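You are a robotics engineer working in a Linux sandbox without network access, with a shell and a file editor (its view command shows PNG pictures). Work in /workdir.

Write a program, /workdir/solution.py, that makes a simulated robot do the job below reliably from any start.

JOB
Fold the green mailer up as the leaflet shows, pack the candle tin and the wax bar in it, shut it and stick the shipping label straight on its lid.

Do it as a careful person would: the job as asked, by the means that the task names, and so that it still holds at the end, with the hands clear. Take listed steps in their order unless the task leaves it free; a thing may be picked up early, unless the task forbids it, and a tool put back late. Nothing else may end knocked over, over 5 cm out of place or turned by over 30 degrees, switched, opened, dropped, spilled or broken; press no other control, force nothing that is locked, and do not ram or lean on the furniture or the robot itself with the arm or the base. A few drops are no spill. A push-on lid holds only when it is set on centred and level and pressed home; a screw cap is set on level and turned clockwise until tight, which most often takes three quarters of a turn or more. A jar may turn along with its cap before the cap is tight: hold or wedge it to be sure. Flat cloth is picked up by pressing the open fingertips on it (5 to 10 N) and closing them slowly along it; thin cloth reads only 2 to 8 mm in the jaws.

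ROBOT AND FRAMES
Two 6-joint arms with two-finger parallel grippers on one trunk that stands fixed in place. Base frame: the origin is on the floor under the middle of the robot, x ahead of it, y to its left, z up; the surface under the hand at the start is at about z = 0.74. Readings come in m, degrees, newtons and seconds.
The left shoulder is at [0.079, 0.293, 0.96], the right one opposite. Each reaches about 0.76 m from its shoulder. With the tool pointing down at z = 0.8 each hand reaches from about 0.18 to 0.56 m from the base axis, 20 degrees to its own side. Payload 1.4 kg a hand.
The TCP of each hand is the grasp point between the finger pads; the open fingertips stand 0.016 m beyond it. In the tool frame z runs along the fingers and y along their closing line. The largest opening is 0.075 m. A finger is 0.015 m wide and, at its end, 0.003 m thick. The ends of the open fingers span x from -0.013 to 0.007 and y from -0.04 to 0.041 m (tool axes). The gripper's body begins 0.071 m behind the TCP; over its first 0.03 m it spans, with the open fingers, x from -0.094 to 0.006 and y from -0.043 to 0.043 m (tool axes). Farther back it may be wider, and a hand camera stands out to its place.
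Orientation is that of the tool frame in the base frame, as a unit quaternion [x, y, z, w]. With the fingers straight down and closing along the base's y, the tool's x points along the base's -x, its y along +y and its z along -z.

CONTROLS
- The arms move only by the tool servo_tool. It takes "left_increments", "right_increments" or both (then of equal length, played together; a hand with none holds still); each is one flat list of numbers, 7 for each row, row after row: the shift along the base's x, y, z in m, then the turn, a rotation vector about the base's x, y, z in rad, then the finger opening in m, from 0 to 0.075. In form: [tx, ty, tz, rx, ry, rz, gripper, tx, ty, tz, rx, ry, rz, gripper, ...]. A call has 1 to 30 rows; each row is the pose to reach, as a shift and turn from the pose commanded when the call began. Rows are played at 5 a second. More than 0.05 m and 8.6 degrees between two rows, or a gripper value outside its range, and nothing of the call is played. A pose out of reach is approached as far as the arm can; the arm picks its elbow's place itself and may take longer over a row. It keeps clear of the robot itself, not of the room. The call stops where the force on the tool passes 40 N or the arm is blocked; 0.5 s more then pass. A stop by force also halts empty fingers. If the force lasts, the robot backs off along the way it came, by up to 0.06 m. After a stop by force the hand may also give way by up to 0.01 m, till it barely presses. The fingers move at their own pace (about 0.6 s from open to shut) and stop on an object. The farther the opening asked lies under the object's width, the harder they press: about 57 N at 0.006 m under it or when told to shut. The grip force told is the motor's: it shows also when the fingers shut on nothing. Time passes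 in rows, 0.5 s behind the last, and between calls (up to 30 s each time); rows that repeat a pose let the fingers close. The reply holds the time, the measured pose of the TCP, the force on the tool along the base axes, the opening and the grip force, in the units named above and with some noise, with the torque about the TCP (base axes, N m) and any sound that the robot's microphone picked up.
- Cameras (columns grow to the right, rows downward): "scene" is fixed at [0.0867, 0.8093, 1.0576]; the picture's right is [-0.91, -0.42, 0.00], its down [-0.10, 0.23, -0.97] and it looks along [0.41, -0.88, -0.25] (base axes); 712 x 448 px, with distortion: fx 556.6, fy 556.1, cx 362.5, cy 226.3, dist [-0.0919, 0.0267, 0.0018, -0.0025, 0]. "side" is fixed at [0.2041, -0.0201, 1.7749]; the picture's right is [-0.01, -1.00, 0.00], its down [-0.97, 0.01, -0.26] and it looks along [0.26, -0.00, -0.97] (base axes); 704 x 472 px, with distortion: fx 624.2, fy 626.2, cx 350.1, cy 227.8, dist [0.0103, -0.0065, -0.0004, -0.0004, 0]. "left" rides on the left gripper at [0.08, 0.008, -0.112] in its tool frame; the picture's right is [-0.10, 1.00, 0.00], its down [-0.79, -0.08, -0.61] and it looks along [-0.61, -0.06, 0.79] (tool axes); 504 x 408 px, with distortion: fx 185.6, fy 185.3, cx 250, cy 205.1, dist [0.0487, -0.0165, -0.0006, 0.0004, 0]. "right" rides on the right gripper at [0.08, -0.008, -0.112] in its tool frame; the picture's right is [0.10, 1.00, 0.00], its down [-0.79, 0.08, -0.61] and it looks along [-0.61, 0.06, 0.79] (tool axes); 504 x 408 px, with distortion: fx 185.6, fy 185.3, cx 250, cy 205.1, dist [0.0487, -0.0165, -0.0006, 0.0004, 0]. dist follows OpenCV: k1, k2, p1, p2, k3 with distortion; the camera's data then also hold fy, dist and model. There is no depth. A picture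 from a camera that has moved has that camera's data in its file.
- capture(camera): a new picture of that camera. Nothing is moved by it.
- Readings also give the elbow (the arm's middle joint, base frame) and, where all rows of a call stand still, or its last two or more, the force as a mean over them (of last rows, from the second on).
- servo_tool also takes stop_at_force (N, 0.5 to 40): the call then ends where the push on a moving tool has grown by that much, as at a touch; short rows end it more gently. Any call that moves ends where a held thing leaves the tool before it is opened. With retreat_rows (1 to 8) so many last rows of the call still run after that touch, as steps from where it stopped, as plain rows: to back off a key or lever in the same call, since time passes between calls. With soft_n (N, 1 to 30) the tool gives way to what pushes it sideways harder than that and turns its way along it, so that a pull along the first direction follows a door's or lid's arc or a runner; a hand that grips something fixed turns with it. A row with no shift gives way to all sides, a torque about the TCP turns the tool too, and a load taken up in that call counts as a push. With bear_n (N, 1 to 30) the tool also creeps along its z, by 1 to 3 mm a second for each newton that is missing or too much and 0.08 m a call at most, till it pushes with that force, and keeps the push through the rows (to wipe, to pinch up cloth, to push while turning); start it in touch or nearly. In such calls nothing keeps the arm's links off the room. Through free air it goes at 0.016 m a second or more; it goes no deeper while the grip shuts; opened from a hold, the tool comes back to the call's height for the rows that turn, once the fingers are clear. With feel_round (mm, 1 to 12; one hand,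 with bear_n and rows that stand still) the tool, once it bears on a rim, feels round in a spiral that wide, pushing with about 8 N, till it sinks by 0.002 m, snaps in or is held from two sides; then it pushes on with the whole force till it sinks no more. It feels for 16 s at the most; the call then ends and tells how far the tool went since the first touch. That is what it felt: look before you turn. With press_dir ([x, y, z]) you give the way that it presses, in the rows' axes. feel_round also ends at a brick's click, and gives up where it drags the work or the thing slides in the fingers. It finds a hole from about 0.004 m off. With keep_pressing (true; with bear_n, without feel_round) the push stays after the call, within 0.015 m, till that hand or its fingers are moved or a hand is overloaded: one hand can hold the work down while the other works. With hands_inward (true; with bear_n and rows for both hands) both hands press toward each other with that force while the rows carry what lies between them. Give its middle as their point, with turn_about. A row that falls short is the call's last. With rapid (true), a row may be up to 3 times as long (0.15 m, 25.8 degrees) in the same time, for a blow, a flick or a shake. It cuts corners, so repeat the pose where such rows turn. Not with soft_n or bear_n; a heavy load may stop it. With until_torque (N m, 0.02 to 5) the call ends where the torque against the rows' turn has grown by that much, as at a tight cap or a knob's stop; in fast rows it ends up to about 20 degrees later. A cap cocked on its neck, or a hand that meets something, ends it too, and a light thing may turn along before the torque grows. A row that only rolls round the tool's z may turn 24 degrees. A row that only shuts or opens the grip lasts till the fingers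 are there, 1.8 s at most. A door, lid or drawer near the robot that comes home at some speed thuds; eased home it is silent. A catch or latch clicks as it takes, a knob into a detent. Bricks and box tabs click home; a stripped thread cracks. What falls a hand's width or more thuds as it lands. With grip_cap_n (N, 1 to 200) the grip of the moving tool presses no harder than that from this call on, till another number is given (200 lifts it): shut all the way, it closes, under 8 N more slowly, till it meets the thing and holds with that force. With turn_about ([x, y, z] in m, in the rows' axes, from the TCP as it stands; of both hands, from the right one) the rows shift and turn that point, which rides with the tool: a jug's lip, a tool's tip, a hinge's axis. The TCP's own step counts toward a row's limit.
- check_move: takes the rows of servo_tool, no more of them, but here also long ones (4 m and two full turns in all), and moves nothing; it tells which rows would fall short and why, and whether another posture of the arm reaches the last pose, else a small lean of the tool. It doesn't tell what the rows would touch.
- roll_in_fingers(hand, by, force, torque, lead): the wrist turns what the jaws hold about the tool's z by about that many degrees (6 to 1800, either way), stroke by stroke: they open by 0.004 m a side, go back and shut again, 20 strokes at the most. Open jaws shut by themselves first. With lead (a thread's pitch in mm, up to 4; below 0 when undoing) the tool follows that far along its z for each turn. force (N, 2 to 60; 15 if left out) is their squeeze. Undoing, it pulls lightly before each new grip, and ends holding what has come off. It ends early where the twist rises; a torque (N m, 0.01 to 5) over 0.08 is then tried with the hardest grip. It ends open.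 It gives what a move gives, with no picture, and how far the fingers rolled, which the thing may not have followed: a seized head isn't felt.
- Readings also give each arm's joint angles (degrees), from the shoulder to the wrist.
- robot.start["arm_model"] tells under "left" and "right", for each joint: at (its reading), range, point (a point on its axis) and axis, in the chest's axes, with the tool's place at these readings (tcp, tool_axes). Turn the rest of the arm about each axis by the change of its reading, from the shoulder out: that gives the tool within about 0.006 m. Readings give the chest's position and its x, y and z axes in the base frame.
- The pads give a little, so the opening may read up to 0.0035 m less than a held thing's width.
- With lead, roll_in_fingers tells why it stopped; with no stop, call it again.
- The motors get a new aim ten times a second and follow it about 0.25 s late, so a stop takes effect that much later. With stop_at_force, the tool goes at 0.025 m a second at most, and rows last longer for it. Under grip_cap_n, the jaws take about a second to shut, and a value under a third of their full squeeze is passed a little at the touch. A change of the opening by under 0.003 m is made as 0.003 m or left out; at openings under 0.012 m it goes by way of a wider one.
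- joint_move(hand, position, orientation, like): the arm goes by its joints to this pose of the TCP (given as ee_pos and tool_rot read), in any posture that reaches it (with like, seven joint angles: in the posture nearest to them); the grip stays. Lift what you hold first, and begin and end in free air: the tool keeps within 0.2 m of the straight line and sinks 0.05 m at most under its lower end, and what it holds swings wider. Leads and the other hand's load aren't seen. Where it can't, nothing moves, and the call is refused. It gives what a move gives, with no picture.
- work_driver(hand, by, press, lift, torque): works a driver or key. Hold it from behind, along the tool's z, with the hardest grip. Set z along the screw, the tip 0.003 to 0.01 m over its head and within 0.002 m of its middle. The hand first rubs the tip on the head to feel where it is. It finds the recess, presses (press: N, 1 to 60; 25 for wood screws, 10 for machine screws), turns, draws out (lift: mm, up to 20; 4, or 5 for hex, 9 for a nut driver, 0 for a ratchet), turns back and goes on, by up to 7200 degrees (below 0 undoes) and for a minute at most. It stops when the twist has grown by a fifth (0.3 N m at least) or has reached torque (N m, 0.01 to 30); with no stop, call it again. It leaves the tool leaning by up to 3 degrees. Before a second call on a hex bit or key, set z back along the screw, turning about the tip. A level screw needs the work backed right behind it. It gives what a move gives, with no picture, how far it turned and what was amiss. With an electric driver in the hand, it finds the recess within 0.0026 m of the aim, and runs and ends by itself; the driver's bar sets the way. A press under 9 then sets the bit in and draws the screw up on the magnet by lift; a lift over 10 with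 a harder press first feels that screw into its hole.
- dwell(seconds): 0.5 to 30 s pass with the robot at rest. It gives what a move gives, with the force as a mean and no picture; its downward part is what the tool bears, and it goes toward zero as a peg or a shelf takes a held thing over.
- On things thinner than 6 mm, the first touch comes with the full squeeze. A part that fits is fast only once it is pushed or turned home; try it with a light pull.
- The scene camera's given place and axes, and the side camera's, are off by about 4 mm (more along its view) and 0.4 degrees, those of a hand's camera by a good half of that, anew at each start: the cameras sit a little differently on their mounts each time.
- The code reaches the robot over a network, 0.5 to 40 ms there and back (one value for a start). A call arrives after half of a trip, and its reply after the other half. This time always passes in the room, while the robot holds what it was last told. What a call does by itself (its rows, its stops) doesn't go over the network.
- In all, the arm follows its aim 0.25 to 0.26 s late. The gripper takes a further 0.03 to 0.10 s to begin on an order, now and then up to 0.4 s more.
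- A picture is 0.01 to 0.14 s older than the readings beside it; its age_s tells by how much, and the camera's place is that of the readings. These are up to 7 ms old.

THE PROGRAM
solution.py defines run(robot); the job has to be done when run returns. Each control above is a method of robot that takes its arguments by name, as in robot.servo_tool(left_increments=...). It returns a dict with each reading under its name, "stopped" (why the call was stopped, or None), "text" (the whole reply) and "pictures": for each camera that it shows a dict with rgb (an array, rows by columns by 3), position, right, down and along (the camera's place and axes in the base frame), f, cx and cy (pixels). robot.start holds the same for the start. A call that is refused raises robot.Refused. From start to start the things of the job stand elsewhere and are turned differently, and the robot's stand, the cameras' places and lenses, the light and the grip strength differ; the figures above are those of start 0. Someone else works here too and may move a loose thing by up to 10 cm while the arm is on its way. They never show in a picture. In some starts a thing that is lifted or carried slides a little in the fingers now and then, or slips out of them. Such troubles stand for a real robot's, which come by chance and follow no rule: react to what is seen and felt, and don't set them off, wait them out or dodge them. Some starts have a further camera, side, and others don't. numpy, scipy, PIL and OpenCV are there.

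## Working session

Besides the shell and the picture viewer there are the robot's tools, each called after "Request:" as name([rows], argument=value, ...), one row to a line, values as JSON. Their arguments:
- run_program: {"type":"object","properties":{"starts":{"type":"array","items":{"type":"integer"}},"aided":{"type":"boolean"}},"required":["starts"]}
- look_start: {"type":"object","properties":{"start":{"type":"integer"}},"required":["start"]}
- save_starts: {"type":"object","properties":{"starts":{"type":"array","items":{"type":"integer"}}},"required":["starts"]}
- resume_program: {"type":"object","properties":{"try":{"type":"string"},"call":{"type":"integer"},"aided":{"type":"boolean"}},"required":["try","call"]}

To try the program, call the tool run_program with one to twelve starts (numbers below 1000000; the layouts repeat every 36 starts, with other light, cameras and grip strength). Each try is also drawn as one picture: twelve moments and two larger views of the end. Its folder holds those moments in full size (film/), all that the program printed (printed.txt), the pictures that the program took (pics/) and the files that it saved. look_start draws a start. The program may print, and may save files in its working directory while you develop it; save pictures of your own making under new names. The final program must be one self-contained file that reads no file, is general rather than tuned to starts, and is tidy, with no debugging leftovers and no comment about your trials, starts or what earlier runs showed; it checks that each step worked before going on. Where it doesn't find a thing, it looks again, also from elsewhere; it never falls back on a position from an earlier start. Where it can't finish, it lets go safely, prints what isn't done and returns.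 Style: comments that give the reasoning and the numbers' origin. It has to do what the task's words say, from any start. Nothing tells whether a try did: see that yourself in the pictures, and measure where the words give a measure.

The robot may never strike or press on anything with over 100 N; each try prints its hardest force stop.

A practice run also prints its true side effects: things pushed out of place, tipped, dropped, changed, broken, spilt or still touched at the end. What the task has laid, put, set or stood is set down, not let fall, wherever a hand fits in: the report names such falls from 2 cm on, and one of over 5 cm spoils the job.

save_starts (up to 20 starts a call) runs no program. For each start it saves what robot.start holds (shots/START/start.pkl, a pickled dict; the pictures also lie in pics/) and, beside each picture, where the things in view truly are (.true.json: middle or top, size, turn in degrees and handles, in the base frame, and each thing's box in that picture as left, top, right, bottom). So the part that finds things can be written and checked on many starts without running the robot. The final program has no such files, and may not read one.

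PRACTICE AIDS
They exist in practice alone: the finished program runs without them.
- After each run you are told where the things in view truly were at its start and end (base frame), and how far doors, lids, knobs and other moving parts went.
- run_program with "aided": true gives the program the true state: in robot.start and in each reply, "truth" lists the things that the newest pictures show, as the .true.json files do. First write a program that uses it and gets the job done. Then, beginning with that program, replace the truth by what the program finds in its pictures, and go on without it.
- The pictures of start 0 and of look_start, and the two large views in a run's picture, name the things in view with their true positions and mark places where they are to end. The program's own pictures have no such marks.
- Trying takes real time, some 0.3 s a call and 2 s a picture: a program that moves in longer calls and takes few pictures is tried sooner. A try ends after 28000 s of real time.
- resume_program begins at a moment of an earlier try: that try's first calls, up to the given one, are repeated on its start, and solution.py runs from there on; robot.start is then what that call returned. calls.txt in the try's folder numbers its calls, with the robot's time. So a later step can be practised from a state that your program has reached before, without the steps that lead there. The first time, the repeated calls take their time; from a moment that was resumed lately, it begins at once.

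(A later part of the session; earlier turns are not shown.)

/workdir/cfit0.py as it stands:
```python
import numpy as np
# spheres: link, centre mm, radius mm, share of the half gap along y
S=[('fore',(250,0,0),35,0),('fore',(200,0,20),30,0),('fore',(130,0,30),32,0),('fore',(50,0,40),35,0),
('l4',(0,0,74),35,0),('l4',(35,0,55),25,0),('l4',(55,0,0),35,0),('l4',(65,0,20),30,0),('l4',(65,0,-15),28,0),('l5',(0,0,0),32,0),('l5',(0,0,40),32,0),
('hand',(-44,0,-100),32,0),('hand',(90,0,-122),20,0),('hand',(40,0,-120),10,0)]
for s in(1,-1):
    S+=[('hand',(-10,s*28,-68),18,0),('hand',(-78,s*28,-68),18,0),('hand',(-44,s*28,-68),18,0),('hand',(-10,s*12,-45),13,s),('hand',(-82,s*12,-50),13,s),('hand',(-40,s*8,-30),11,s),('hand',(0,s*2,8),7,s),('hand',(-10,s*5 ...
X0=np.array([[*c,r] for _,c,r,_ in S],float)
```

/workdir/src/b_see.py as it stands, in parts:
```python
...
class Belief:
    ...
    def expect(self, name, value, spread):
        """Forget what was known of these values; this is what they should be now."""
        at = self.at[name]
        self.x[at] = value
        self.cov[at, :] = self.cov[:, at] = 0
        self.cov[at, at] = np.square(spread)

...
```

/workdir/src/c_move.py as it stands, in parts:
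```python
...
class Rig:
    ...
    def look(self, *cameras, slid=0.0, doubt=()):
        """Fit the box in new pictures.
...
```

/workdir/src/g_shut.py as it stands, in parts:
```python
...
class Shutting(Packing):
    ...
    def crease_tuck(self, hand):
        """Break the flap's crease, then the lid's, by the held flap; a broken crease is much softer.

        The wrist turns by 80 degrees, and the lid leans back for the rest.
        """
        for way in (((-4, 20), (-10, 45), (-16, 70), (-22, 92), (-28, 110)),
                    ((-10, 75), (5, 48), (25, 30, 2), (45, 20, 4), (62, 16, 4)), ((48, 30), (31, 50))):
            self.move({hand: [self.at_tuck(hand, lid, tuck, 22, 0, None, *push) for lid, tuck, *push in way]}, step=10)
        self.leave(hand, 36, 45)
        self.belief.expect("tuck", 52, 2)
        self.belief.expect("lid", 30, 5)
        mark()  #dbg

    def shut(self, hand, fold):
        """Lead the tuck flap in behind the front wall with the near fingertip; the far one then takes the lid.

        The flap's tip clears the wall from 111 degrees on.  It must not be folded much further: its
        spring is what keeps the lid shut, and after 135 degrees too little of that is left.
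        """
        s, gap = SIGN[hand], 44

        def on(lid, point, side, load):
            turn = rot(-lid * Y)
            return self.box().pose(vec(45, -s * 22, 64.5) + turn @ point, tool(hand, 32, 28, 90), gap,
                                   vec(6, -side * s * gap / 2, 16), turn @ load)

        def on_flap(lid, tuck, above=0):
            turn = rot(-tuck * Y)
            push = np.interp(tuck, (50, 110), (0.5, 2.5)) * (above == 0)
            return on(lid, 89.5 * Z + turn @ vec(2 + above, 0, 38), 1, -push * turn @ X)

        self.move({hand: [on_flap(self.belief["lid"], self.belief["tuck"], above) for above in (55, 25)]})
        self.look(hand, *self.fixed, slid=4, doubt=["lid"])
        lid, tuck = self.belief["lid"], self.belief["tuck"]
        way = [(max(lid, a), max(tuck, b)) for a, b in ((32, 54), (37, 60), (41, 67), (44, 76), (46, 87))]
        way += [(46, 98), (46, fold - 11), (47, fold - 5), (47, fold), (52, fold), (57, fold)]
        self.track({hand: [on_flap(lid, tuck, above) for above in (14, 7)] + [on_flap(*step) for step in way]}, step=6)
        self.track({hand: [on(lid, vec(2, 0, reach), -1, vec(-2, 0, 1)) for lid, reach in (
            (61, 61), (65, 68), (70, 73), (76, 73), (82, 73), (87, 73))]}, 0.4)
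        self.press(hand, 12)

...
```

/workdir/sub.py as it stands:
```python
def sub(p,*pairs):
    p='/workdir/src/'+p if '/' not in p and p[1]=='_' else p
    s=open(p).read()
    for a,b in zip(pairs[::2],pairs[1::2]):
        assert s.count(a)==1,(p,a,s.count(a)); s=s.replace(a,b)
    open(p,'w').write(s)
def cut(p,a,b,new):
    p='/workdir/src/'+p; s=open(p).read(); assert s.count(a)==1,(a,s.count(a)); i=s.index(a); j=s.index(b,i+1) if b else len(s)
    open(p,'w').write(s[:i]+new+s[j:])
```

```bash
cd /workdir; cat src/a_model.py src/c_move.py; cat lab.py; cat dry.py
```

```text
"""Fold the green mailer, pack it, shut it and label it.

Lengths are in mm and angles in degrees, except at the robot's interface.  The box frame has
its origin under the middle of the floor panel, u towards the lid, v to the left, z up.
"""
import re
from collections import namedtuple
from contextlib import suppress
from functools import cached_property

import cv2
import numpy as np
from scipy.ndimage import binary_opening, distance_transform_edt, map_coordinates
from scipy.spatial.transform import Rotation

L, R = "left", "right"
SIGN = {L: 1, R: -1}
OTHER = {L: R, R: L}
X, Y, Z = np.eye(3)
TABLE = 740.0


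class Trouble(Exception):
    """A step did not work."""


def require(condition, otherwise):
    if not condition:
        raise Trouble(otherwise)


def attempt(step, recover, tries=4):
    """Do a step; where it fails, put things in order and do it again."""
    for left in range(tries - 1, -1, -1):
        try:
            if left < tries - 1:
                recover()
            return step()
        except Trouble as trouble:
            failed(trouble)  #dbg
            if not left:
                raise


def vec(*a):
    return np.array(a, float)


def unit(a):
    return a / (np.linalg.norm(a, axis=-1, keepdims=True) + 1e-12)


def sin(a):
    return np.sin(np.radians(a))


def cos(a):
    return np.cos(np.radians(a))


def wrap(angle):
    return (angle + 180) % 360 - 180


def heading(way):
    return np.degrees(np.arctan2(way[1], way[0]))


def rot(v):
    """Matrix of a rotation vector in degrees."""
    return cv2.Rodrigues(np.radians(v))[0]


def rotvec(m):
    return np.degrees(Rotation.from_matrix(m).as_rotvec())


# ------------------------------------------------------------------------------ the blank

def blank_panels():
    """(name, parent, point on the crease, direction away from it, outline) of each panel.

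    The outlines were measured in rectified hand-camera pictures of the flat blank.
    """
    def whole(half):
        return half + [(u, -v) for u, v in half[::-1]]

    panels = [
        ("floor", None, (0, 0), (1, 0), whole([(46.5, 93), (-46.5, 93)])),
        ("front", "floor", (-46.5, 0), (-1, 0),
         whole([(-46.5, 90), (-109.5, 90), (-109.5, 11), (-101, 7), (-98.5, 0.1)])),
        ("back", "floor", (46.5, 0), (1, 0), whole([(109.5, 90), (46.5, 90)])),
        ("lid", "back", (109.5, 0), (1, 0), whole([(199, 82.5), (109.5, 82.5)])),
        ("tuck", "lid", (199, 0), (1, 0),
         whole([(255, 57), (253.5, 64.7), (249, 71), (242.7, 75.5), (235, 77), (199, 77)])),
    ]
    ear = [(106, 90), (106, 108), (91, 132), (52, 132), (50, 128), (50, 90)]
    wing = [(191, 82.5), (173, 136), (148, 136), (136, 127), (125, 115), (116, 100), (111, 82.5)]
    for side, s in SIGN.items():
        for name, parent, v0, outline in (
                ("front ear", "front", 90, [(-u, v) for u, v in ear[::-1]]),
                ("back ear", "back", 90, ear),
                ("wing", "lid", 82.5, wing),
                ("outer", "floor", 93, [(48, 93), (48, 156), (-48, 156), (-48, 93)]),
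                ("top", side + " outer", 156, [(44, 156), (44, 163), (-44, 163), (-44, 156)]),
                ("inner", side + " top", 163, [(44, 163), (41.5, 224), (-41.5, 224), (-44, 163)])):
            panels.append((f"{side} {name}", parent, (0, s * v0), (0, s),
                           [(u, s * v) for u, v in outline[::s]]))
    return panels


PANELS = blank_panels()
PANEL = {p[0]: k for k, p in enumerate(PANELS)}
HALF_CARD = 1.5
CHART_ZERO = 260


def blank_chart():
    """The flat blank as a picture of panel numbers, a pixel a mm, -1 where there is no card."""
    chart = np.full((2 * CHART_ZERO, 2 * CHART_ZERO), -1, np.int16)
    for k, panel in enumerate(PANELS):
        corners = np.round((np.array(panel[4])[:, ::-1] + CHART_ZERO) * 16).astype(np.int32)
        cv2.fillPoly(chart, [corners], k, shift=4)
    return chart


def blank_rim(spacing=4.0):
    """Points along the panels' borders: panel number, place and outward direction."""
    rim = []
    for k, panel in enumerate(PANELS):
        corners = np.c_[panel[4], np.zeros(len(panel[4]))]
        for a, b in zip(corners, np.roll(corners, -1, 0)):
            n = int(np.linalg.norm(b - a) / spacing)
            rim += [(k, a + (b - a) * (i + 1) / (n + 1), np.cross(unit(b - a), Z))
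                    for i in range(n if n > 1 else 0)]
    return [np.array(column) for column in zip(*rim)]


CHART = blank_chart()
RIM_PANEL, RIM, RIM_OUT = blank_rim()


def panel_poses(box, creases):
    """Rotation and shift that take each panel from the flat blank into the base frame."""
    turn = rot(box[5] * Z) @ rot(vec(box[3], box[4], 0))
    turns, shifts = [turn], [box[:3] + HALF_CARD * turn[:, 2]]
    for (_, parent, point, (du, dv), _), angle in zip(PANELS[1:], creases):
        k, point = PANEL[parent], vec(*point, 0)
        turns.append(turns[k] @ rot(angle * vec(dv, -du, 0)))
        shifts.append(shifts[k] + (turns[k] - turns[-1]) @ point)
    return np.array(turns), np.array(shifts)


def meets_card(eye, rays, poses):
    """Which of these lines of sight meet the card."""
    hit = np.zeros(len(rays), bool)
    for k, (turn, shift) in enumerate(zip(*poses)):
        start, way = (eye - shift) @ turn, rays @ turn
        for face in (-HALF_CARD, HALF_CARD):
            far = (face - start[2]) / (way[:, 2] + 1e-12)
            uv = start[:2] + far[:, None] * way[:, :2] + CHART_ZERO + 0.5
            uv = np.clip(uv, 0, 2 * CHART_ZERO - 1).astype(int)
            hit |= (far > 0) & (CHART[uv[:, 0], uv[:, 1]] == k)
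    return hit


# ------------------------------------------------------------------------------ the arms

TIP, CAMERA = vec(0, 0, 16), vec(100, 0, -122)
RAILS = np.array([(x, y, -70) for x in (-20, -90) for y in (-78, 78)])  # the ends of the jaws' guides


def shoulder(hand):
    return vec(60, 300 * SIGN[hand], 960)


def joint_axes(hand, place, turn):
    """Axes of the six joints and a point on each, with the tool at this pose.

    The link lengths are those of the robot's arm model; the elbow is always up.
    """
    wrist = place + turn @ vec(-44, 0, -166.6)
    out = unit((wrist - shoulder(hand)) * vec(1, 1, 0))
    across = np.cross(Z, out)
    down = unit(turn[:, 2] - (turn[:, 2] @ across) * across)
    upper, lower = shoulder(hand) + 20 * out, wrist - 74 * down
    span = np.linalg.norm(lower - upper)
    bend = np.arccos(np.clip((264 ** 2 + span ** 2 - 252.2 ** 2) / (2 * 264 * span), -1, 1))
    elbow = upper + 264 * rot(-np.degrees(bend) * across) @ unit(lower - upper)
    axes = [Z, across, across, across, np.cross(down, across), turn[:, 2]]
    return np.array(axes), np.array([shoulder(hand), upper, elbow, lower, wrist, wrist])


def leeway(hand, way):
    """Least room, in degrees or mm, that a pose leaves to the joints' stops and the robot's body."""
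    def angle(a, b, axis):
        return np.degrees(np.arctan2(np.cross(a, b) @ axis, a @ b))

    axes, (_, upper, elbow, lower, wrist, _) = joint_axes(hand, way.place, way.turn)
    parts = way.place + np.vstack([RAILS, CAMERA]) @ way.turn.T
    parts = np.vstack([parts, wrist - 35 * (X + Z), lower - 35 * (X + Z)])
    return min(516 - np.linalg.norm(lower - upper),
               88 - abs(angle(lower - elbow, wrist - lower, axes[3]) - 13.8),
               88 - abs(angle(wrist - lower, axes[5], axes[4])),
               118 - abs(angle(-axes[4], way.turn[:, 0], axes[5])),
               np.maximum(parts[:, 0] - 152, parts[:, 2] - 920).min())


def bent(axes, points, errors):
    """Rotation and shift of the hand when the joints are off by these errors."""
    turn, shift = np.eye(3), np.zeros(3)
    for axis, point, error in list(zip(axes, points, errors))[::-1]:
        step = rot(axis * error)
        turn, shift = step @ turn, step @ (shift - point) + point
    return turn, shift


def strain(axes, points, tip, force):
    """By how much the soft joints lag their command when the fingertips push with this force."""
    stiffness = vec(4, 3.5, 2.5, 0.35, 0.3, 0.16)  # N m a degree, from the readings under load
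    return np.cross(axes, tip - points) @ force / 1000 / stiffness


def overshot(hand, place, turn, force):
    """The command that makes the fingertips push with this force at this pose."""
    axes, points = joint_axes(hand, place, turn)
    extra, shift = bent(axes, points, strain(axes, points, place + turn @ TIP, force))
    return extra @ place + shift, extra @ turn


# ------------------------------------------------------------------------------ moving

# TCP, orientation, opening, and the force in N that the fingertips push with there.
Way = namedtuple("Way", "place turn gap load")
MOST_TRIM = vec(12, 12, 10, 4, 4, 4)


def tool(hand, side=0, ahead=0, twist=0):
    """Orientation of a hand that points down, its wrist leaning to its own side and back.

    With twist 0 the jaws close along v and the fingers' broad backs face the lid; with twist 90
    they close along u and the backs face the other hand.
    """
    s = SIGN[hand]
    return rot(-ahead * Y) @ rot(-s * side * X) @ rot(-s * twist * Z) @ np.diag([-1.0, 1, -1])


class Frame:
    """A level frame on the table: where the box is, or where it is to be."""

    def __init__(self, x, y, yaw=0.0, lift=0.0):
        self.origin, self.yaw, self.turn = vec(x, y, TABLE + lift), yaw, rot(yaw * Z)
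        self.u, self.v = self.turn[:, 0], self.turn[:, 1]

    def at(self, u, v, z=0):
        return self.origin + self.turn @ vec(u, v, z)

    def place(self, points):
        return self.origin + points @ self.turn.T

    def local(self, point):
        return (point - self.origin) @ self.turn

    def shifted(self, u=0, v=0, z=0):
        x, y, height = self.at(u, v, z)
        return Frame(x, y, self.yaw, height - TABLE)

    def pose(self, point, turn, gap, part=TIP, load=(0, 0, 0)):
        """Waypoint that has this part of the tool at this point."""
        return Way(self.at(*point) - self.turn @ turn @ part, self.turn @ turn, gap,
                   self.turn @ vec(*load))


class Rig:
    """The robot's controls, in true poses."""

    def __init__(self, robot):
        self.robot = robot
        self.read, self.force, self.width, self.holds = {}, {}, {}, {}
        self.clicks, self.trim = 0, {hand: np.zeros(6) for hand in SIGN}
        self.note(robot.start)
        self.belief = Belief(self.read)
        self.aim = {hand: (*self.read[hand], self.width[hand]) for hand in SIGN}
        self.goal = {hand: Way(*self.aim[hand], np.zeros(3)) for hand in SIGN}
        self.fixed = [name for name in robot.start["pictures"] if name not in SIGN]

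    def note(self, reply):
        self.reply = reply
        self.clicks += "click" in str(reply.get("heard"))
        for hand in SIGN:
            self.read[hand] = (1000 * vec(*reply[hand + "_ee_pos"]),
                               Rotation.from_quat(reply[hand + "_tool_rot"]).as_matrix())
            self.force[hand] = vec(*reply[hand + "_force"])
            self.width[hand] = 1000 * reply[hand + "_finger_gap"]

    def point(self, hand, part=TIP):
        """Where this part of the tool truly is."""
        place, turn = self.belief.true_pose(hand, *self.read[hand], self.goal[hand].load)
        return place + turn @ part

    def box(self):
        return Frame(self.belief["x"], self.belief["y"], self.belief["yaw"])

    def play(self, ways, step=30.0, **options):
        """Take the hands through these waypoints, as read, together."""
        rows, legs = {hand: [self.aim[hand]] for hand in ways}, []
        for leg, goals in enumerate(zip(*ways.values())):
            self.goal.update(zip(ways, goals))
            moves = {}
            for hand, goal in zip(ways, goals):
                place, turn = overshot(hand, goal.place, goal.turn, goal.load)
                last = rows[hand][-1]
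                moves[hand] = place - last[0], rotvec(turn @ last[1].T), goal.gap - last[2]
            count = 1 + int(max(max(np.linalg.norm(shift) / step, np.linalg.norm(turn) / 7)
                                for shift, turn, _ in moves.values()))
            legs += [leg] * count
            for hand, (shift, turn, opening) in moves.items():
                place, first, gap = rows[hand][-1]
                rows[hand] += [(place + f * shift, rot(f * turn) @ first, gap + f * opening)
                               for f in np.arange(1, count + 1) / count]
        for done in range(0, len(legs), 30):
            row, short = self.send({hand: rows[hand][1 + done:31 + done] for hand in ways}, options)
            if row:
                rest = {hand: ways[hand][legs[min(done + row, len(legs)) - 1]:] for hand in ways}
                if not short:  # the stop has relaxed the idle hand too
                    self.play({hand: [self.goal[hand]] for hand in SIGN if hand not in ways})
                elif done + row == 1:  # this waypoint cannot be got any nearer
                    rest = {hand: way[1:] or way * (hand not in short) for hand, way in rest.items()}
                return self.play({hand: way for hand, way in rest.items() if way}, step, **options)

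    def send(self, rows, options):
        """Play up to 30 (place, turn, opening) rows.

        Where the call ends early without harm, tells in which row, and which hands fell short.
        """
        increments = {}
        for hand in rows:
            place, turn, _ = self.aim[hand]
            increments[hand + "_increments"] = [
                float(x) for row in rows[hand]
                for x in (*(row[0] - place) / 1000, *np.radians(rotvec(row[1] @ turn.T)),
                          np.clip(row[2] / 1000, 0, 0.075))]
        self.note(self.robot.servo_tool(**increments, **options))
        stop = self.reply["stopped"]
        short = dict(re.findall(r"(\w+) hand out of reach.*?row (\d+)", self.reply["text"]))
        last = min(map(int, short.values()), default=0)
        self.aim.update({hand: rows[hand][last - 1] for hand in rows})
        trace(*rows)  #dbg
        if stop:  # both arms now take their measured pose for their command
            self.aim = {hand: (*self.read[hand], self.aim[hand][2]) for hand in SIGN}
            freed = re.search(r"row (\d+) \((\w+) hand\): the held thing left", stop)
            if freed and freed[2] not in self.holds:  # card that was only caught between the jaws
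                return int(freed[1]), {}
            self.goal = {hand: Way(*self.aim[hand], np.zeros(3)) for hand in SIGN}
            raise Trouble(f"the arm was stopped ({stop})")
        for hand in short:
            self.rebase(hand)
        return last, short

    def rebase(self, hand):
        """A hand that fell short has an unknown command; a joint move to where it is gives it a known one."""
        place, turn = self.read[hand]
        self.aim[hand] = place, turn, self.aim[hand][2]
        with suppress(self.robot.Refused):
            self.note(self.robot.joint_move(
                hand=hand, position=list(place / 1000), orientation=list(Rotation.from_matrix(turn).as_quat()),
< truncated lines 367-409 >
...     place, turn = self.read[hand]
                return self.play({hand: [Way(place, turn, self.goal[hand].gap, -force * Z)]})
        raise Trouble(f"the {hand} hand found nothing to press on")

    def slide(self, ways, force):
        """Take pressing fingertips along level ways, as read, so that they keep reading this force."""
        trim = {hand: np.zeros(3) for hand in ways}
        for step in zip(*ways.values()):
            self.play({hand: [way._replace(place=way.place + trim[hand])] for hand, way in zip(ways, step)}, 10)
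            for hand, way in zip(ways, step):
                lag = 0.5 * (way.place - self.read[hand][0])
                trim[hand] = (trim[hand] + (*lag[:2], np.clip((self.force[hand][2] - force) / 8, -1.5, 2))).clip(-18, 18)

    def leave(self, hand, gap=26, by=55):
        """Open a hand and draw it back along its fingers."""
        self.nudge(hand, load=0 * Z, gap=gap)
        self.nudge(hand, -by * self.goal[hand].turn[:, 2])

    def retire(self, *hands):
        """Let go, back out along the fingers, and wait high up beside the box."""
        for hand in hands:
            self.holds.pop(hand, None)
            with suppress(Trouble):
                self.leave(hand, min(75, self.width[hand] + 16), 40 * (self.point(hand)[2] < TABLE + 200))
        for hand in hands:
            self.nudge(hand, max(0, TABLE + 160 - self.point(hand)[2]) * Z)
        self.move({hand: [Frame(330, np.clip(self.belief["y"], -50, 100) + SIGN[hand] * 200).pose(
            (0, 0, 180), tool(hand, 15, 5), 30)] for hand in hands})

    def picture(self, camera):
        pic = Picture(camera, self.robot.capture(camera=camera)["pictures"][camera])
        if camera in SIGN:
            self.belief.take_in(pic, *self.read[camera], self.goal[camera].load)
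        else:
            self.belief.take_in(pic)
        return pic

    def look(self, *cameras, slid=0.0, doubt=()):
        """Fit the box in new pictures.

        It may have slid by so many mm since the last ones, or been moved if no hand holds it, and
        the creases in doubt may be at any angle.
        """
        self.belief.loosen("box", vec(slid, slid, 0, 0, 0, slid / 3))
        pics = [self.picture(camera) for camera in cameras]
        if pics:
            self.belief.seek(pics)
            self.belief.choose(pics, doubt)
            self.belief.fit(pics)
        return pics
"""development wrapper: builds the sources, logs, keeps pictures"""
import glob,sys,pickle,os,re
for _f in sorted(glob.glob('/workdir/src/*.py')): exec(compile(open(_f).read(),_f,'exec'))
np.set_printoptions(precision=1,suppress=True,linewidth=200)
DRY=False; TRUTH={}; RIG=None
SH={'green mailer ':'','left':'L','right':'R',' front ear':'fe',' back ear':'be',' inner wall':'in',' outer wall':'out',' wall top':'top',' lid wing':'wing','front wall':'F','back wall':'B','tuck flap':'tuck',' inner':'in',' outer':'out',' top':'top',' wing':'wing','front':'F','back':'B'}
def short(n):
    for k,v in SH.items(): n=n.replace(k,v)
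    return n
LONG={short(n):n for n in PANEL}
def ints(a): return '('+' '.join('%.0f'%x for x in a)+')'
LAST={}
def boxof(m): return vec(*(1000*vec(*m['centre'])-[0,0,741.5]),m['tilt'],(m['yaw']+270)%360-180)
def state(rig,now):
    B=rig.belief; o=[]
    for s,n in list(LONG.items())[1:]:
        t=now.get(s,{}).get('now'); e=B[n]
        if t is not None and abs(t-e)>4: o.append('%s=%.0f/%.0f'%(s,e,t)+('?' if B.spread(n)>3 else ''))
    m=now.get('green mailer'); b=B['box']
    return ' '.join(o)+(' box'+ints(b-[0,0,TABLE,0,0,0]) if not m else ' err'+ints([*(b[:3]-[0,0,TABLE]-boxof(m)[:3]),b[3],b[4],b[5]-boxof(m)[4]]))
def tstate(now,force=()):
    o=[]
    for s,t in now.items():
        if 'now' in t and abs(t['now']-LAST.get(s,0))>(1.5 if s not in force else -1): o.append('%s=%.0f'%(s,t['now'])); LAST[s]=t['now']
    m=now.get('green mailer')
    if m and np.abs(boxof(m)-LAST.get('box',0)).max()>2.1: LAST['box']=boxof(m); o.append(ints(boxof(m)))
    for n in ('candle tin','wax bar'):
        if m and n in now:
            b=boxof(m); p=(rot(-b[4]*Z)@(1000*vec(*now[n]['centre'])-[b[0],b[1],743]))
            if abs(p[1])<90 and np.abs(p[:2]-LAST.get(n,0)).max()>2.5: LAST[n]=p[:2]; o.append(n[:3]+ints(p[:2]))
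    t=now.get('shipping label')
    if t:
        p=np.r_[1000*vec(*t['centre'])-[0,0,740],t['yaw']+90,t['tilt'],1000*np.diff(t['foot_top_z'])]
        if 'label' in LAST and np.abs(p-LAST['label']).max()>1.1:
            b=LAST.get('box',np.zeros(5)); q=p.copy()
            if np.linalg.norm(p[:2]-b[:2])<120: q[:2]=(rot(-b[4]*Z)@np.r_[p[:2]-b[:2],0])[:2]; q[3]-=b[4]
            o.append('lab'+ints(q)); LAST['label']=p
        LAST.setdefault('label',p)
    return ' '.join(o)
_seek=Belief.seek; _choose=Belief.choose
def seek(self,pics):
    if DRY: return
    a=self['box'].copy(); _seek(self,pics)
    if np.abs(a-self['box']).max()>1: print('  SEEK',RIG.robot.n,ints(self['box']-a))
def choose(self,pics,names):
    if DRY: return
    a=[self[n] for n in names]; _choose(self,pics,names)
    if names: print('  chose',RIG.robot.n,*['%s %.0f>%.0f/%.0f'%(short(n),b,self[n],RIG.robot.fresh.get(short(n),{}).get('now',np.nan)) for n,b in zip(names,a)])
Belief.seek=seek; Belief.choose=choose
def line():
    f=sys._getframe()
    while f and ('c_move' in f.f_code.co_filename or 'lab.py' in f.f_code.co_filename or 'dry.py' in f.f_code.co_filename or f.f_code.co_name=='servo_tool' or f.f_code.co_filename=='<string>'): f=f.f_back
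    return '%s:%d'%(f.f_code.co_name,f.f_lineno) if f else ''
def overlay(B,pic,name):
    k=2 if pic.camera in SIGN else 3
    im=cv2.resize(pic.rgb[:,:,::-1],None,fx=k,fy=k,interpolation=cv2.INTER_CUBIC); T,S=B.poses()
    pa,pt,_=B.outline(pic); P=np.einsum('nij,nj->ni',T[pa],pt)+S[pa]
    for p in pic.project(P): cv2.circle(im,tuple(int(x) for x in (p+0.5)*k),1,(0,0,255),-1)
    if pic.camera not in SIGN:
        c=(pic.project(B['box'][:3]+50*Z)*k).astype(int); x=np.clip(c[0]-504,0,im.shape[1]-1008); y=np.clip(c[1]-408,0,im.shape[0]-816); im=im[y:y+816,x:x+1008]
    os.makedirs('ov',exist_ok=True); cv2.imwrite('ov/%s.jpg'%name,im)
class Spy:
    def __init__(s,robot): s.r=robot; s.start=robot.start; s.Refused=robot.Refused; s.n=0; s.now={}; s.fresh={}
    def __getattr__(s,name):
        def call(**kw):
            r=getattr(s.r,name)(**kw); s.n+=1
            if r.get('truth'):
                s.now={short(t['name']):t for t in r['truth']}; TRUTH.update(s.now); s.fresh.update(s.now)
            if name!='capture':
                s.fresh=dict(s.now)
                ex={k:v for k,v in r.items() if not k.startswith(('chest','truth','pictures','text','time','stopped','stops so')) and not k.endswith(('_ee_pos','_tool_rot','force','_torque','_gap','angles','_elbow','z of')) and v}
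                if ex: print('  EXTRA',s.n,line(),str(ex)[:170])
                if r['stopped']: print('  STOP',s.n,line(),r['stopped'][17:75].replace('the ',''))
            return r
        return call
_fit=Belief.fit
def fit(self,pics):
    if DRY or not pics: return 999
    before=pickle.dumps((self.x,self.cov,self.posture)); n=_fit(self,pics); s=RIG.robot
    print('  see',s.n,line(),n,state(RIG,s.fresh),tstate(s.fresh))
    for p in pics: overlay(self,p,'%03d_%s'%(s.n,p.camera))
    pickle.dump((before,[(p.camera,p.rgb,p.focal,p.centre,p.read,getattr(p,'joints',None),getattr(p,'strain',None)) for p in pics],dict(s.fresh)),open('ov/%03d.pkl'%s.n,'wb'))
    return n
Belief.fit=fit
def st(tag,*hands,only=None):
    r=RIG; f=r.box(); o=[]
    for h in hands: o.append('%s%s lag%s F%s g%.0f/%.0fN'%(h[0],ints(f.local(r.point(h))),ints(r.goal[h].place-r.read[h][0]),ints(r.force[h]),r.width[h],r.reply[h+'_grip_force']))
    print(tag,r.robot.n,*o,'|',tstate(r.robot.now))
def snap(*cams):
    """pictures that are only looked at"""
    if DRY: return
    for c in cams or RIG.fixed:
        p=Picture(c,RIG.robot.capture(camera=c)['pictures'][c])
        if c in SIGN: p.joints=joint_axes(c,*RIG.read[c]); p.strain=strain(*p.joints,RIG.read[c][0],RIG.goal[c].load)
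        p.turn,p.eye=RIG.belief.camera_pose(p,RIG.belief.x); overlay(RIG.belief,p,'%03d_%s'%(RIG.robot.n,c))
    print('  snap',RIG.robot.n,tstate(RIG.robot.fresh))
def mark():
    """state for resuming after the last call"""
    if not DRY: pickle.dump({k:v for k,v in RIG.__dict__.items() if k not in('robot','reply')},open('mark%03d.pkl'%RIG.robot.n,'wb')); print('MARK',RIG.robot.n,line())
def begin(robot,resume=None,cls=None):
    global RIG
    cls=cls or globals().get('Job',Rig)
    if not DRY: sys.stdout=open('log.txt','w',buffering=1)
    spy=Spy(robot)
    if resume:
        RIG=cls.__new__(cls); RIG.__dict__.update(pickle.load(open(glob.glob('/workdir/runs/%03d_start%d/mark%03d.pkl'%resume)[0],'rb'))); RIG.robot=spy; spy.n=resume[2]
        RIG.__dict__.setdefault('trim',{h:np.zeros(6) for h in SIGN})
        if DRY: robot.st={h:(RIG.aim[h][0]/1000,RIG.aim[h][1],RIG.aim[h][2]/1000) for h in SIGN}
    else: RIG=cls(spy)
    return RIG
VERB=set()
def tline(*hands):
    r=RIG; f=r.box(); who=line()
    if not DRY and who.split(':')[0] in VERB: print(' t',r.robot.n,*['%s%s F%s'%(h[0],ints(f.local(r.point(h))),ints(r.force[h])) for h in hands],tstate(r.robot.now))
def true_spot(name,yaw=None):
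    from laymap import truth
    os.chdir('/workdir'); t=TRUTH.get(name) or truth(26)[name]; os.chdir(HERE)
    return Frame(1000*t['centre'][0],1000*t['centre'][1],t['yaw'] if yaw is None else yaw)
HERE=os.getcwd()
def things():
    f=RIG.box()
    print('  things',*['%s%s y%.0f t%.0f'%(n[:3],ints(f.local(1000*vec(*t['centre']))),t['yaw']-f.yaw,t['tilt']) for n,t in RIG.robot.now.items() if n in('wax bar','candle tin','shipping label')])

def verdict():
    if DRY: return
    snap(*RIG.fixed); T=RIG.robot.fresh; m=TRUTH.get('green mailer'); t=TRUTH.get('shipping label'); b=boxof(m)
    print('END',RIG.robot.n,'lab'+ints([*(rot(-b[4]*Z)@(1000*vec(*t['centre'])-[b[0],b[1],740])),wrap(t['yaw']+90-b[4])]),*['%s=%.0f'%(k,TRUTH[k]['now']) for k in('lid','tuck','F','B','Lwing','Rwing') if k in TRUTH])
def guard(job):
    """short report of a crash"""
    import traceback
    try: job(); verdict()
    except Trouble as e: print('TROUBLE',e)
    except Exception as e:
        if DRY: raise
        print('CRASH',repr(e),[(f.name,f.lineno) for f in traceback.extract_tb(e.__traceback__)][1:])

def failed(t): print('  FAILED',RIG.robot.n,str(t)[:90],[(f.name,f.lineno) for f in __import__('traceback').extract_tb(t.__traceback__) if 'c_move' not in f.filename][-1])
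def saw(thing,score,p,yaw):
    if score is not None: saw.score=score
    if score is None or score<LEAST_SCORE[thing]:
        t=TRUTH.get('shipping label' if thing==LABEL else thing)
        print('  saw',RIG.robot.n,thing[:3],'%.2f'%saw.score,ints([*p[:2],yaw]),'err'+ints([*(p[:2]-1000*vec(*t['centre'][:2])),0 if thing==TIN else wrap(2*(yaw-t['yaw']-90*(thing==LABEL)))/2]) if t else '')
def planned():
    r=RIG; print('plan edge %.0f'%r.edge,*['%s%s%.0f'%(k[:2],ints(f.origin[:2]),r.clear[cells(f.place(STAGES[k].room))].min()) for k,f in r.places.items()])
    if not DRY:
        im=np.stack([np.clip(r.clear*6,0,255),np.clip(r.clear*6,0,255)*(r.work>6),np.clip(r.clear*6,0,255)],-1).astype(np.uint8)
        for t in(TIN,WAX): i,j=cells(r.spots[t].origin); cv2.circle(im,(int(j),int(i)),RADIUS[t]//4,(0,0,255),1)
        os.makedirs('ov',exist_ok=True); cv2.imwrite('ov/map.jpg',im[::-1,::-1])

def trace(*hands):
    if DRY: return
    r=RIG; m=r.robot.now.get('green mailer'); f=r.box(); o=[]
    if m: b=boxof(m); f=Frame(b[0],b[1],b[4])
    for h in SIGN:
        if h in hands or r.goal[h].load.any() or h in r.holds:
            o.append('%s%s~%sF%sg%.0f'%(h[0].upper() if h in hands else h[0],ints(f.local(r.point(h))),ints(r.goal[h].place-r.read[h][0]),ints(r.force[h]),r.width[h]))
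    print('t',r.robot.n,line(),*o,'|',tstate(r.robot.now))
"""dry run: follows the commands exactly and reports reach and collision margins"""
import sys,pickle,numpy as np,kin
from scipy.spatial.transform import Rotation as Rot
S,X=pickle.load(open('/workdir/spheres.pkl','rb'))
X=X.copy(); X[:,3]=np.maximum(X[:,3],[12 if s[0]=='hand' and abs(s[1][2])>40 else 0 for s in S])
def spheres(h,p,R,g):
    q,F,m=kin.ik(h,p,R)
    return np.array([F[l][0]+F[l][1]@(c[:3]/1000+[0,sh*g/2,0]) for (l,_,_,sh),c in zip(S,X)]),q,m
RAD=X[:,3]/1000
from cfit0 import X0
def margins(st):
    a,qa,ma=spheres('left',*st['left']); b,qb,mb=spheres('right',*st['right'])
    arm=(np.linalg.norm(a[:,None]-b,axis=-1)-RAD[:,None]-RAD).min()*1000
    r0=X0[:,3]/1000
    body=[(np.maximum(c[:,0]-r0-0.152,c[:,2]-r0-0.9)).min()*1000 for c in(a,b)]
    PL=np.array([[x,y,-70] for x in(-20,-90) for y in(-78,78)])/1000
    HW=np.array([[x,y,-52] for x in(6,-94) for y in(-43,43)]+[[100,0,-122]])/1000; tab=[]
    for i,h in enumerate(('left','right')):
        c=st[h][0]+PL@st[h][1].T; body[i]=min(body[i],np.maximum(c[:,0]-0.152,c[:,2]-0.92).min()*1000)
        tab.append((st[h][0]+HW@st[h][1].T)[:,2].min()*1000-745)
    return dict(jl=ma,jr=mb,arm=arm,bl=body[0],br=body[1],tl=tab[0],tr=tab[1]),qa,qb
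class Fake:
    class Refused(Exception): pass
    def __init__(s,n):
        s.start=pickle.load(open(f'/workdir/shots/{n}/start.pkl','rb')); s.n=0
        s.st={h:(np.array(s.start[h+'_ee_pos']),Rot.from_quat(s.start[h+'_tool_rot']).as_matrix(),0.075) for h in('left','right')}
    def rep(s):
        r=dict(s.start); r['stopped']=None
        for h,(p,R,g) in s.st.items():
            r[h+'_ee_pos']=list(p); r[h+'_tool_rot']=Rot.from_matrix(R).as_quat(); r[h+'_finger_gap']=max(g,0.0025); r[h+'_force']=[0,0,30 if (p+R[:,2]*0.016)[2]-abs(R[2,1])*g/2<0.746 else 0]
        r.pop('arm_model'); r['heard']='click'; return r
    def servo_tool(s,**kw):
        s.n+=1; st0=dict(s.st); worst={}
        rows={h:np.reshape(kw[h+'_increments'],(-1,7)) for h in s.st if h+'_increments' in kw}
        for i in range(len(next(iter(rows.values())))):
            for h,r in rows.items(): s.st[h]=(st0[h][0]+r[i,:3],Rot.from_rotvec(r[i,3:6]).as_matrix()@st0[h][1],r[i,6])
            m,qa,qb=margins(s.st)
            for k,v in m.items():
                if v<4 and v<worst.get(k,(9,))[0]: worst[k]=(round(v),i,(qa if k=='jl' else qb).round().tolist() if k[0]=='j' else '')
        if worst and (lab.line(),set(worst))!=getattr(s,'was',0): print('DRY',lab.line(),worst,file=sys.stderr); s.was=(lab.line(),set(worst))
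        return s.rep()
    def dwell(s,**kw): return s.rep()
    def capture(s,camera): return s.rep()
if __name__=='__main__':
    import os,io,lab; lab.DRY=True; lab.Belief.choose=lambda *a,**k:None; lab.Rig.press=lambda s,h,f,*a,**k:s.nudge(h,-2*lab.Z); lab.require=lambda *a:None
    f=Fake(int(sys.argv[1])); import solution; os.chdir('/tmp'); sys.stdout=io.StringIO(); solution.run(f); print('calls',f.n,file=sys.stderr)
```

```bash
cd /workdir; sed -n 135,185p src/c_move.py; cat solution.py; python3 dry.py 4; cat t_plan.py
```

```text
        self.aim[hand] = place, turn, self.aim[hand][2]
        with suppress(self.robot.Refused):
            self.note(self.robot.joint_move(
                hand=hand, position=list(place / 1000), orientation=list(Rotation.from_matrix(turn).as_quat()),
                like=self.reply[hand + "_joint angles"]))

    def as_read(self, hand, way):
        return Way(*self.belief.read_pose(hand, way.place, way.turn, way.load), way.gap, way.load)

    def lag(self, hand, aim):
        return np.r_[aim.place - self.read[hand][0], rotvec(aim.turn @ self.read[hand][1].T)]

    def move(self, ways, **options):
        """Take the hands through these true waypoints: {hand: [Way, ...]}."""
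        self.play({hand: [self.as_read(hand, way) for way in ways[hand]] for hand in ways}, **options)
        for hand in ways:
            free = hand not in self.holds and not self.goal[hand].load.any()
            self.trim[hand] = (0.7 * free * self.lag(hand, self.goal[hand])).clip(-MOST_TRIM, MOST_TRIM)

    def nudge(self, hand, shift=0.0, **changes):
        """Go on from the last waypoint by this shift, or with another gap or load."""
        goal = self.goal[hand]
        self.play({hand: [goal._replace(place=goal.place + shift, **changes)]})

    def track(self, ways, gain=0.6, **options):
        """Like move, but each waypoint makes up for part of the lag at the one before.

        Friction and weight leave the tool up to 10 mm behind.  Only for light pushes.
        """
        for step in zip(*ways.values()):
            aims = {hand: self.as_read(hand, way) for hand, way in zip(ways, step)}
            self.play({hand: [aim._replace(place=aim.place + self.trim[hand][:3],
                                           turn=rot(self.trim[hand][3:]) @ aim.turn)]
                       for hand, aim in aims.items()}, **options)
            for hand, aim in aims.items():
                self.trim[hand] = (self.trim[hand] + gain * self.lag(hand, aim)).clip(-MOST_TRIM, MOST_TRIM)

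    def settle(self, goals, rounds=2):
        """Go to these poses in free air, and make up for the lag."""
        self.track({hand: [way] * (1 + rounds) for hand, way in goals.items()}, 0.8)

    def press(self, hand, force, step=1.5, most=21):
        """Lower a hand in small steps till it touches, then press down with this force."""
        for _ in range(int(most / step)):
            self.nudge(hand, -step * Z)
            if self.force[hand][2] > 6.5:  # going down through free air reads 2 to 4 N
                place, turn = self.read[hand]
                return self.play({hand: [Way(place, turn, self.goal[hand].gap, -force * Z)]})
        raise Trouble(f"the {hand} hand found nothing to press on")

    def slide(self, ways, force):
import sys; sys.path.insert(0,'/workdir')
from lab import *
def run(robot):
    r=begin(robot,(90,4,515))
    def job():
        exec(open("/workdir/e1.py").read(),globals()); exp(r)
    guard(job)
"""plans on the start pictures, and dry-runs the whole job with perfect perception"""
import sys,io,os,lab,dry
from t_cal import *
from laymap import truth
from t_range import F
from mont import mont
lab.DRY=True
def one(s):
    os.chdir('/workdir'); P,box=loadcal(s); T=truth(s); f=F(s); f.worst={}; out=sys.stdout; sys.stdout=buf=io.StringIO(); r=begin(f)
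    r.belief.expect('box',box,1)
    r.spots={k:Frame(*1000*vec(*T[n]['centre'][:2]),wrap(2*(T[n]['yaw']+o))/2) for k,n,o in((TIN,'candle tin',0),(WAX,'wax bar',0),(LABEL,'shipping label',90))}
    r.map_table(list(P.values())); r.plan(); planned(); o=buf.getvalue().strip()[5:]; was={t:r.spots[t].origin for t in(TIN,WAX)}
    r.fit_blank=lambda p:True; r.locate=lambda t,*a:r.spots[t]; r.picture=lambda c:None; r.has=lambda t:True; r.has_card=lambda h:True; lab.require=lambda *a:0; r.slide=lambda w,f:r.play(w); r.label_in_hand=lambda:(0,0,0); r.press=lambda *a,**k:True; r.survey=r.plan=lambda:0
    n=[0]; sh=r.shove
    def shove(t): n[0]+=1; sh(t)
    r.shove=shove
    try:
        r.lay_out(); o+=' shoves %d'%n[0]+''.join(' %s%s>%s'%(t[0],ints(was[t][:2]),ints(r.spots[t].origin[:2])) for t in was if np.linalg.norm(was[t]-r.spots[t].origin)>1)
        if FULL: r.fold(); r.pack(); r.close(); r.label(); o+=' %s'%(r.label_grip,)
    except Trouble as e: o+=' TROUBLE %s'%e
    sys.stdout=out
    return '%d %s '%(s,o)+' '.join('%s:%d%s'%(w,*v) for w,v in f.worst.items() if v[0]<0)
FULL=sys.argv[1]=='f'
if __name__=='__main__':
    for l in Pool(2).map(one,eval(sys.argv[2])): print(l)DRY crease_tuck:67 {'br': (-19, 17, ''), 'jr': (2, 17, [61.0, 44.0, 145.0, -86.0, -31.0, -79.0])}
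DRY crease_tuck:68 {'jr': (-1, 1, [60.0, 35.0, 151.0, -89.0, -31.0, -83.0]), 'br': (-8, 0, '')}
calls 38
```

```bash
cd /workdir; python3 - <<'E'
from sub import *
sub('g_shut.py',"((-10, 75), (5, 48), (25, 30, 2), (45, 20, 4), (62, 16, 4)), ((48, 30), (31, 50))):","((-10, 75), (5, 48), (25, 30, 2), (45, 18, 4), (60, 8, 4)), ((48, 20), (31, 36))):",
'self.belief.expect("tuck", 52, 2)','self.belief.expect("tuck", 36, 5)',
'self.look(hand, *self.fixed, slid=4, doubt=["lid"])\n        lid, tuck = self.belief["lid"], self.belief["tuck"]\n        way = [(max(lid, a), max(tuck, b)) for a, b in ((32, 54),','self.look(hand, *self.fixed, slid=4, doubt=["lid"])\n        lid, tuck = self.belief["lid"], self.belief["tuck"]\n        way = [(max(lid, a), max(tuck, b)) for a, b in ((31, 42), (34, 50),')
E
python3 dry.py 4
```

```text
calls 39
```

Request:
resume_program(try="090_start4", call=515, aided=true)

```text
start 4: the program ran to its end; ended at 658 s after 62 calls; force stops 0; side effects: none; picture: runs/098_start4/film.png
truly, at the start (base frame, m): green mailer middle [0.385, -0.056, 0.741], turned -77.0 degrees; candle tin middle [0.568, 0.266, 0.75], turned -43.0 degrees; green mailer inside top [0.389, -0.055, 0.743], turned -77.0 degrees; wax bar middle [0.467, 0.167, 0.749], turned -134.0 degrees; shipping label middle [0.548, -0.305, 0.815], turned -124.0 degrees; green mailer left inner wall middle [0.34, 0.132, 0.741], turned to -0.0 degrees (shut 90.0, open 0.0); green mailer left wall top middle [0.348, 0.099, 0.741], turned to -0.0 degrees (shut 90.0, open 0.0); green mailer right outer wall middle [0.414, -0.178, 0.741], turned to -0.0 degrees (shut 90.0, open 0.0); green mailer right front ear middle [0.336, -0.181, 0.741], turned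 to -0.0 degrees (shut 90.0, open 0.0); green mailer right wall top middle [0.422, -0.212, 0.741], turned to -0.0 degrees (shut 90.0, open 0.0); green mailer left outer wall middle [0.356, 0.065, 0.741], turned to -0.0 degrees (shut 90.0, open 0.0); green mailer right inner wall middle [0.43, -0.245, 0.741], turned to -0.0 degrees (shut 90.0, open 0.0); green mailer left front ear middle [0.285, 0.033, 0.741], turned to -0.0 degrees (shut 90.0, open 0.0); green mailer right back ear middle [0.485, -0.146, 0.741], turned to 0.0 degrees (shut 90.0, open 0.0); green mailer left back ear middle [0.434, 0.069, 0.741], turned to 0.0 degrees (shut 90.0, open 0.0); green mailer front wall middle [0.309, -0.075, 0.741], turned to -0.0 degrees (shut 90.0, open 0.0)
truly, at the end (base frame, m): green mailer middle [0.435, 0.019, 0.741], turned -96.0 degrees; candle tin middle [0.448, -0.01, 0.753], turned -44.0 degrees; shipping label middle [0.548, -0.305, 0.815], turned -124.0 degrees; green mailer front wall middle [0.388, 0.023, 0.773], turned to 89.2 degrees (shut 90.0, open 0.0); green mailer left wall top middle [0.444, 0.108, 0.804], turned to 94.5 degrees (shut 90.0, open 0.0); green mailer tuck flap middle [0.391, 0.023, 0.772], turned to 88.1 degrees (shut 90.0, open 0.0); green mailer lid middle [0.435, 0.019, 0.802], turned to 91.5 degrees (shut 90.0, open 0.0); green mailer left outer wall middle [0.445, 0.112, 0.773], turned to 89.6 degrees (shut 90.0, open 0.0); green mailer left lid wing middle [0.446, 0.1, 0.78], turned to 91.2 degrees (shut 90.0, open 0.0); green mailer left inner wall middle [0.444, 0.105, 0.773], turned to 84.8 degrees (shut 90.0, open 0.0); green mailer right wall top middle [0.426, -0.071, 0.805], turned to 80.1 degrees (shut 90.0, open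 0.0); green mailer right front ear middle [0.399, -0.068, 0.772], turned to 89.4 degrees (shut 90.0, open 0.0); green mailer right lid wing middle [0.429, -0.063, 0.78], turned to 89.9 degrees (shut 90.0, open 0.0); green mailer right inner wall middle [0.426, -0.067, 0.775], turned to 99.2 degrees (shut 90.0, open 0.0); green mailer right outer wall middle [0.426, -0.074, 0.773], turned to 89.6 degrees (shut 90.0, open 0.0); green mailer back wall middle [0.481, 0.014, 0.773], turned to 91.2 degrees (shut 90.0, open 0.0)
truly, parts that move: green mailer left inner wall turns from 90 (shut) to 0 (open) degrees: -0 at the start, -0 to 99.5 on the way, 84.8 at the end; green mailer left wall top turns from 90 (shut) to 0 (open) degrees: -0 at the start, -0 to 94.5 on the way, 94.5 at the end; green mailer right outer wall turns from 90 (shut) to 0 (open) degrees: -0 at the start, -0 to 89.7 on the way, 89.6 at the end; green mailer right front ear turns from 90 (shut) to 0 (open) degrees: -0 at the start, -0 to 89.4 on the way, 89.4 at the end; green mailer right wall top turns from 90 (shut) to 0 (open) degrees: -0 at the start, -0 to 80.1 on the way, 80.1 at the end; green mailer left outer wall turns from 90 (shut) to 0 (open) degrees: -0 at the start, -0 to 90.4 on the way, 89.6 at the end; green mailer right inner wall turns from 90 (shut) to 0 (open) degrees: -0 at the start, -0 to 99.2 on the way, 99.2 at the end; green mailer left front ear turns from 90 (shut) to 0 (open) degrees: -0 at the start, -0 to 90 on the way, 90 at the end
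```

```bash
cd /workdir; cat lg.sh; ./lg.sh 098 4 | cut -c1-170; grep -o "green mailer \(lid\|tuck flap\) turns[^;]*" runs/098_start4/*.txt | head
```

```text
#!/bin/bash
# lg.sh run start [from to [hand]] : events (no range) or trace of calls from..to
f=$(ls -d /workdir/runs/$(printf %03d $1)_start$2*/log.txt | tail -1)
if [ -z "$3" ]; then grep -v '^t \|fit_blank\|^MARK' $f; else awk -v a=$3 -v b=$4 '($2+0>=a && $2+0<=b && $1!="MARK")' $f | grep -v fit_blank; fi | sed 's/  */ /g; s/-0\([ )]\)/0\1/g; s/ | *$//; s/force on tool passed its limit at/F/; s/^t //' | cut -c1-${CUT:-150}./lg.sh: line 3: printf: 098: invalid octal number
ls: cannot access '/workdir/runs/000_start4*/log.txt': No such file or directory
```

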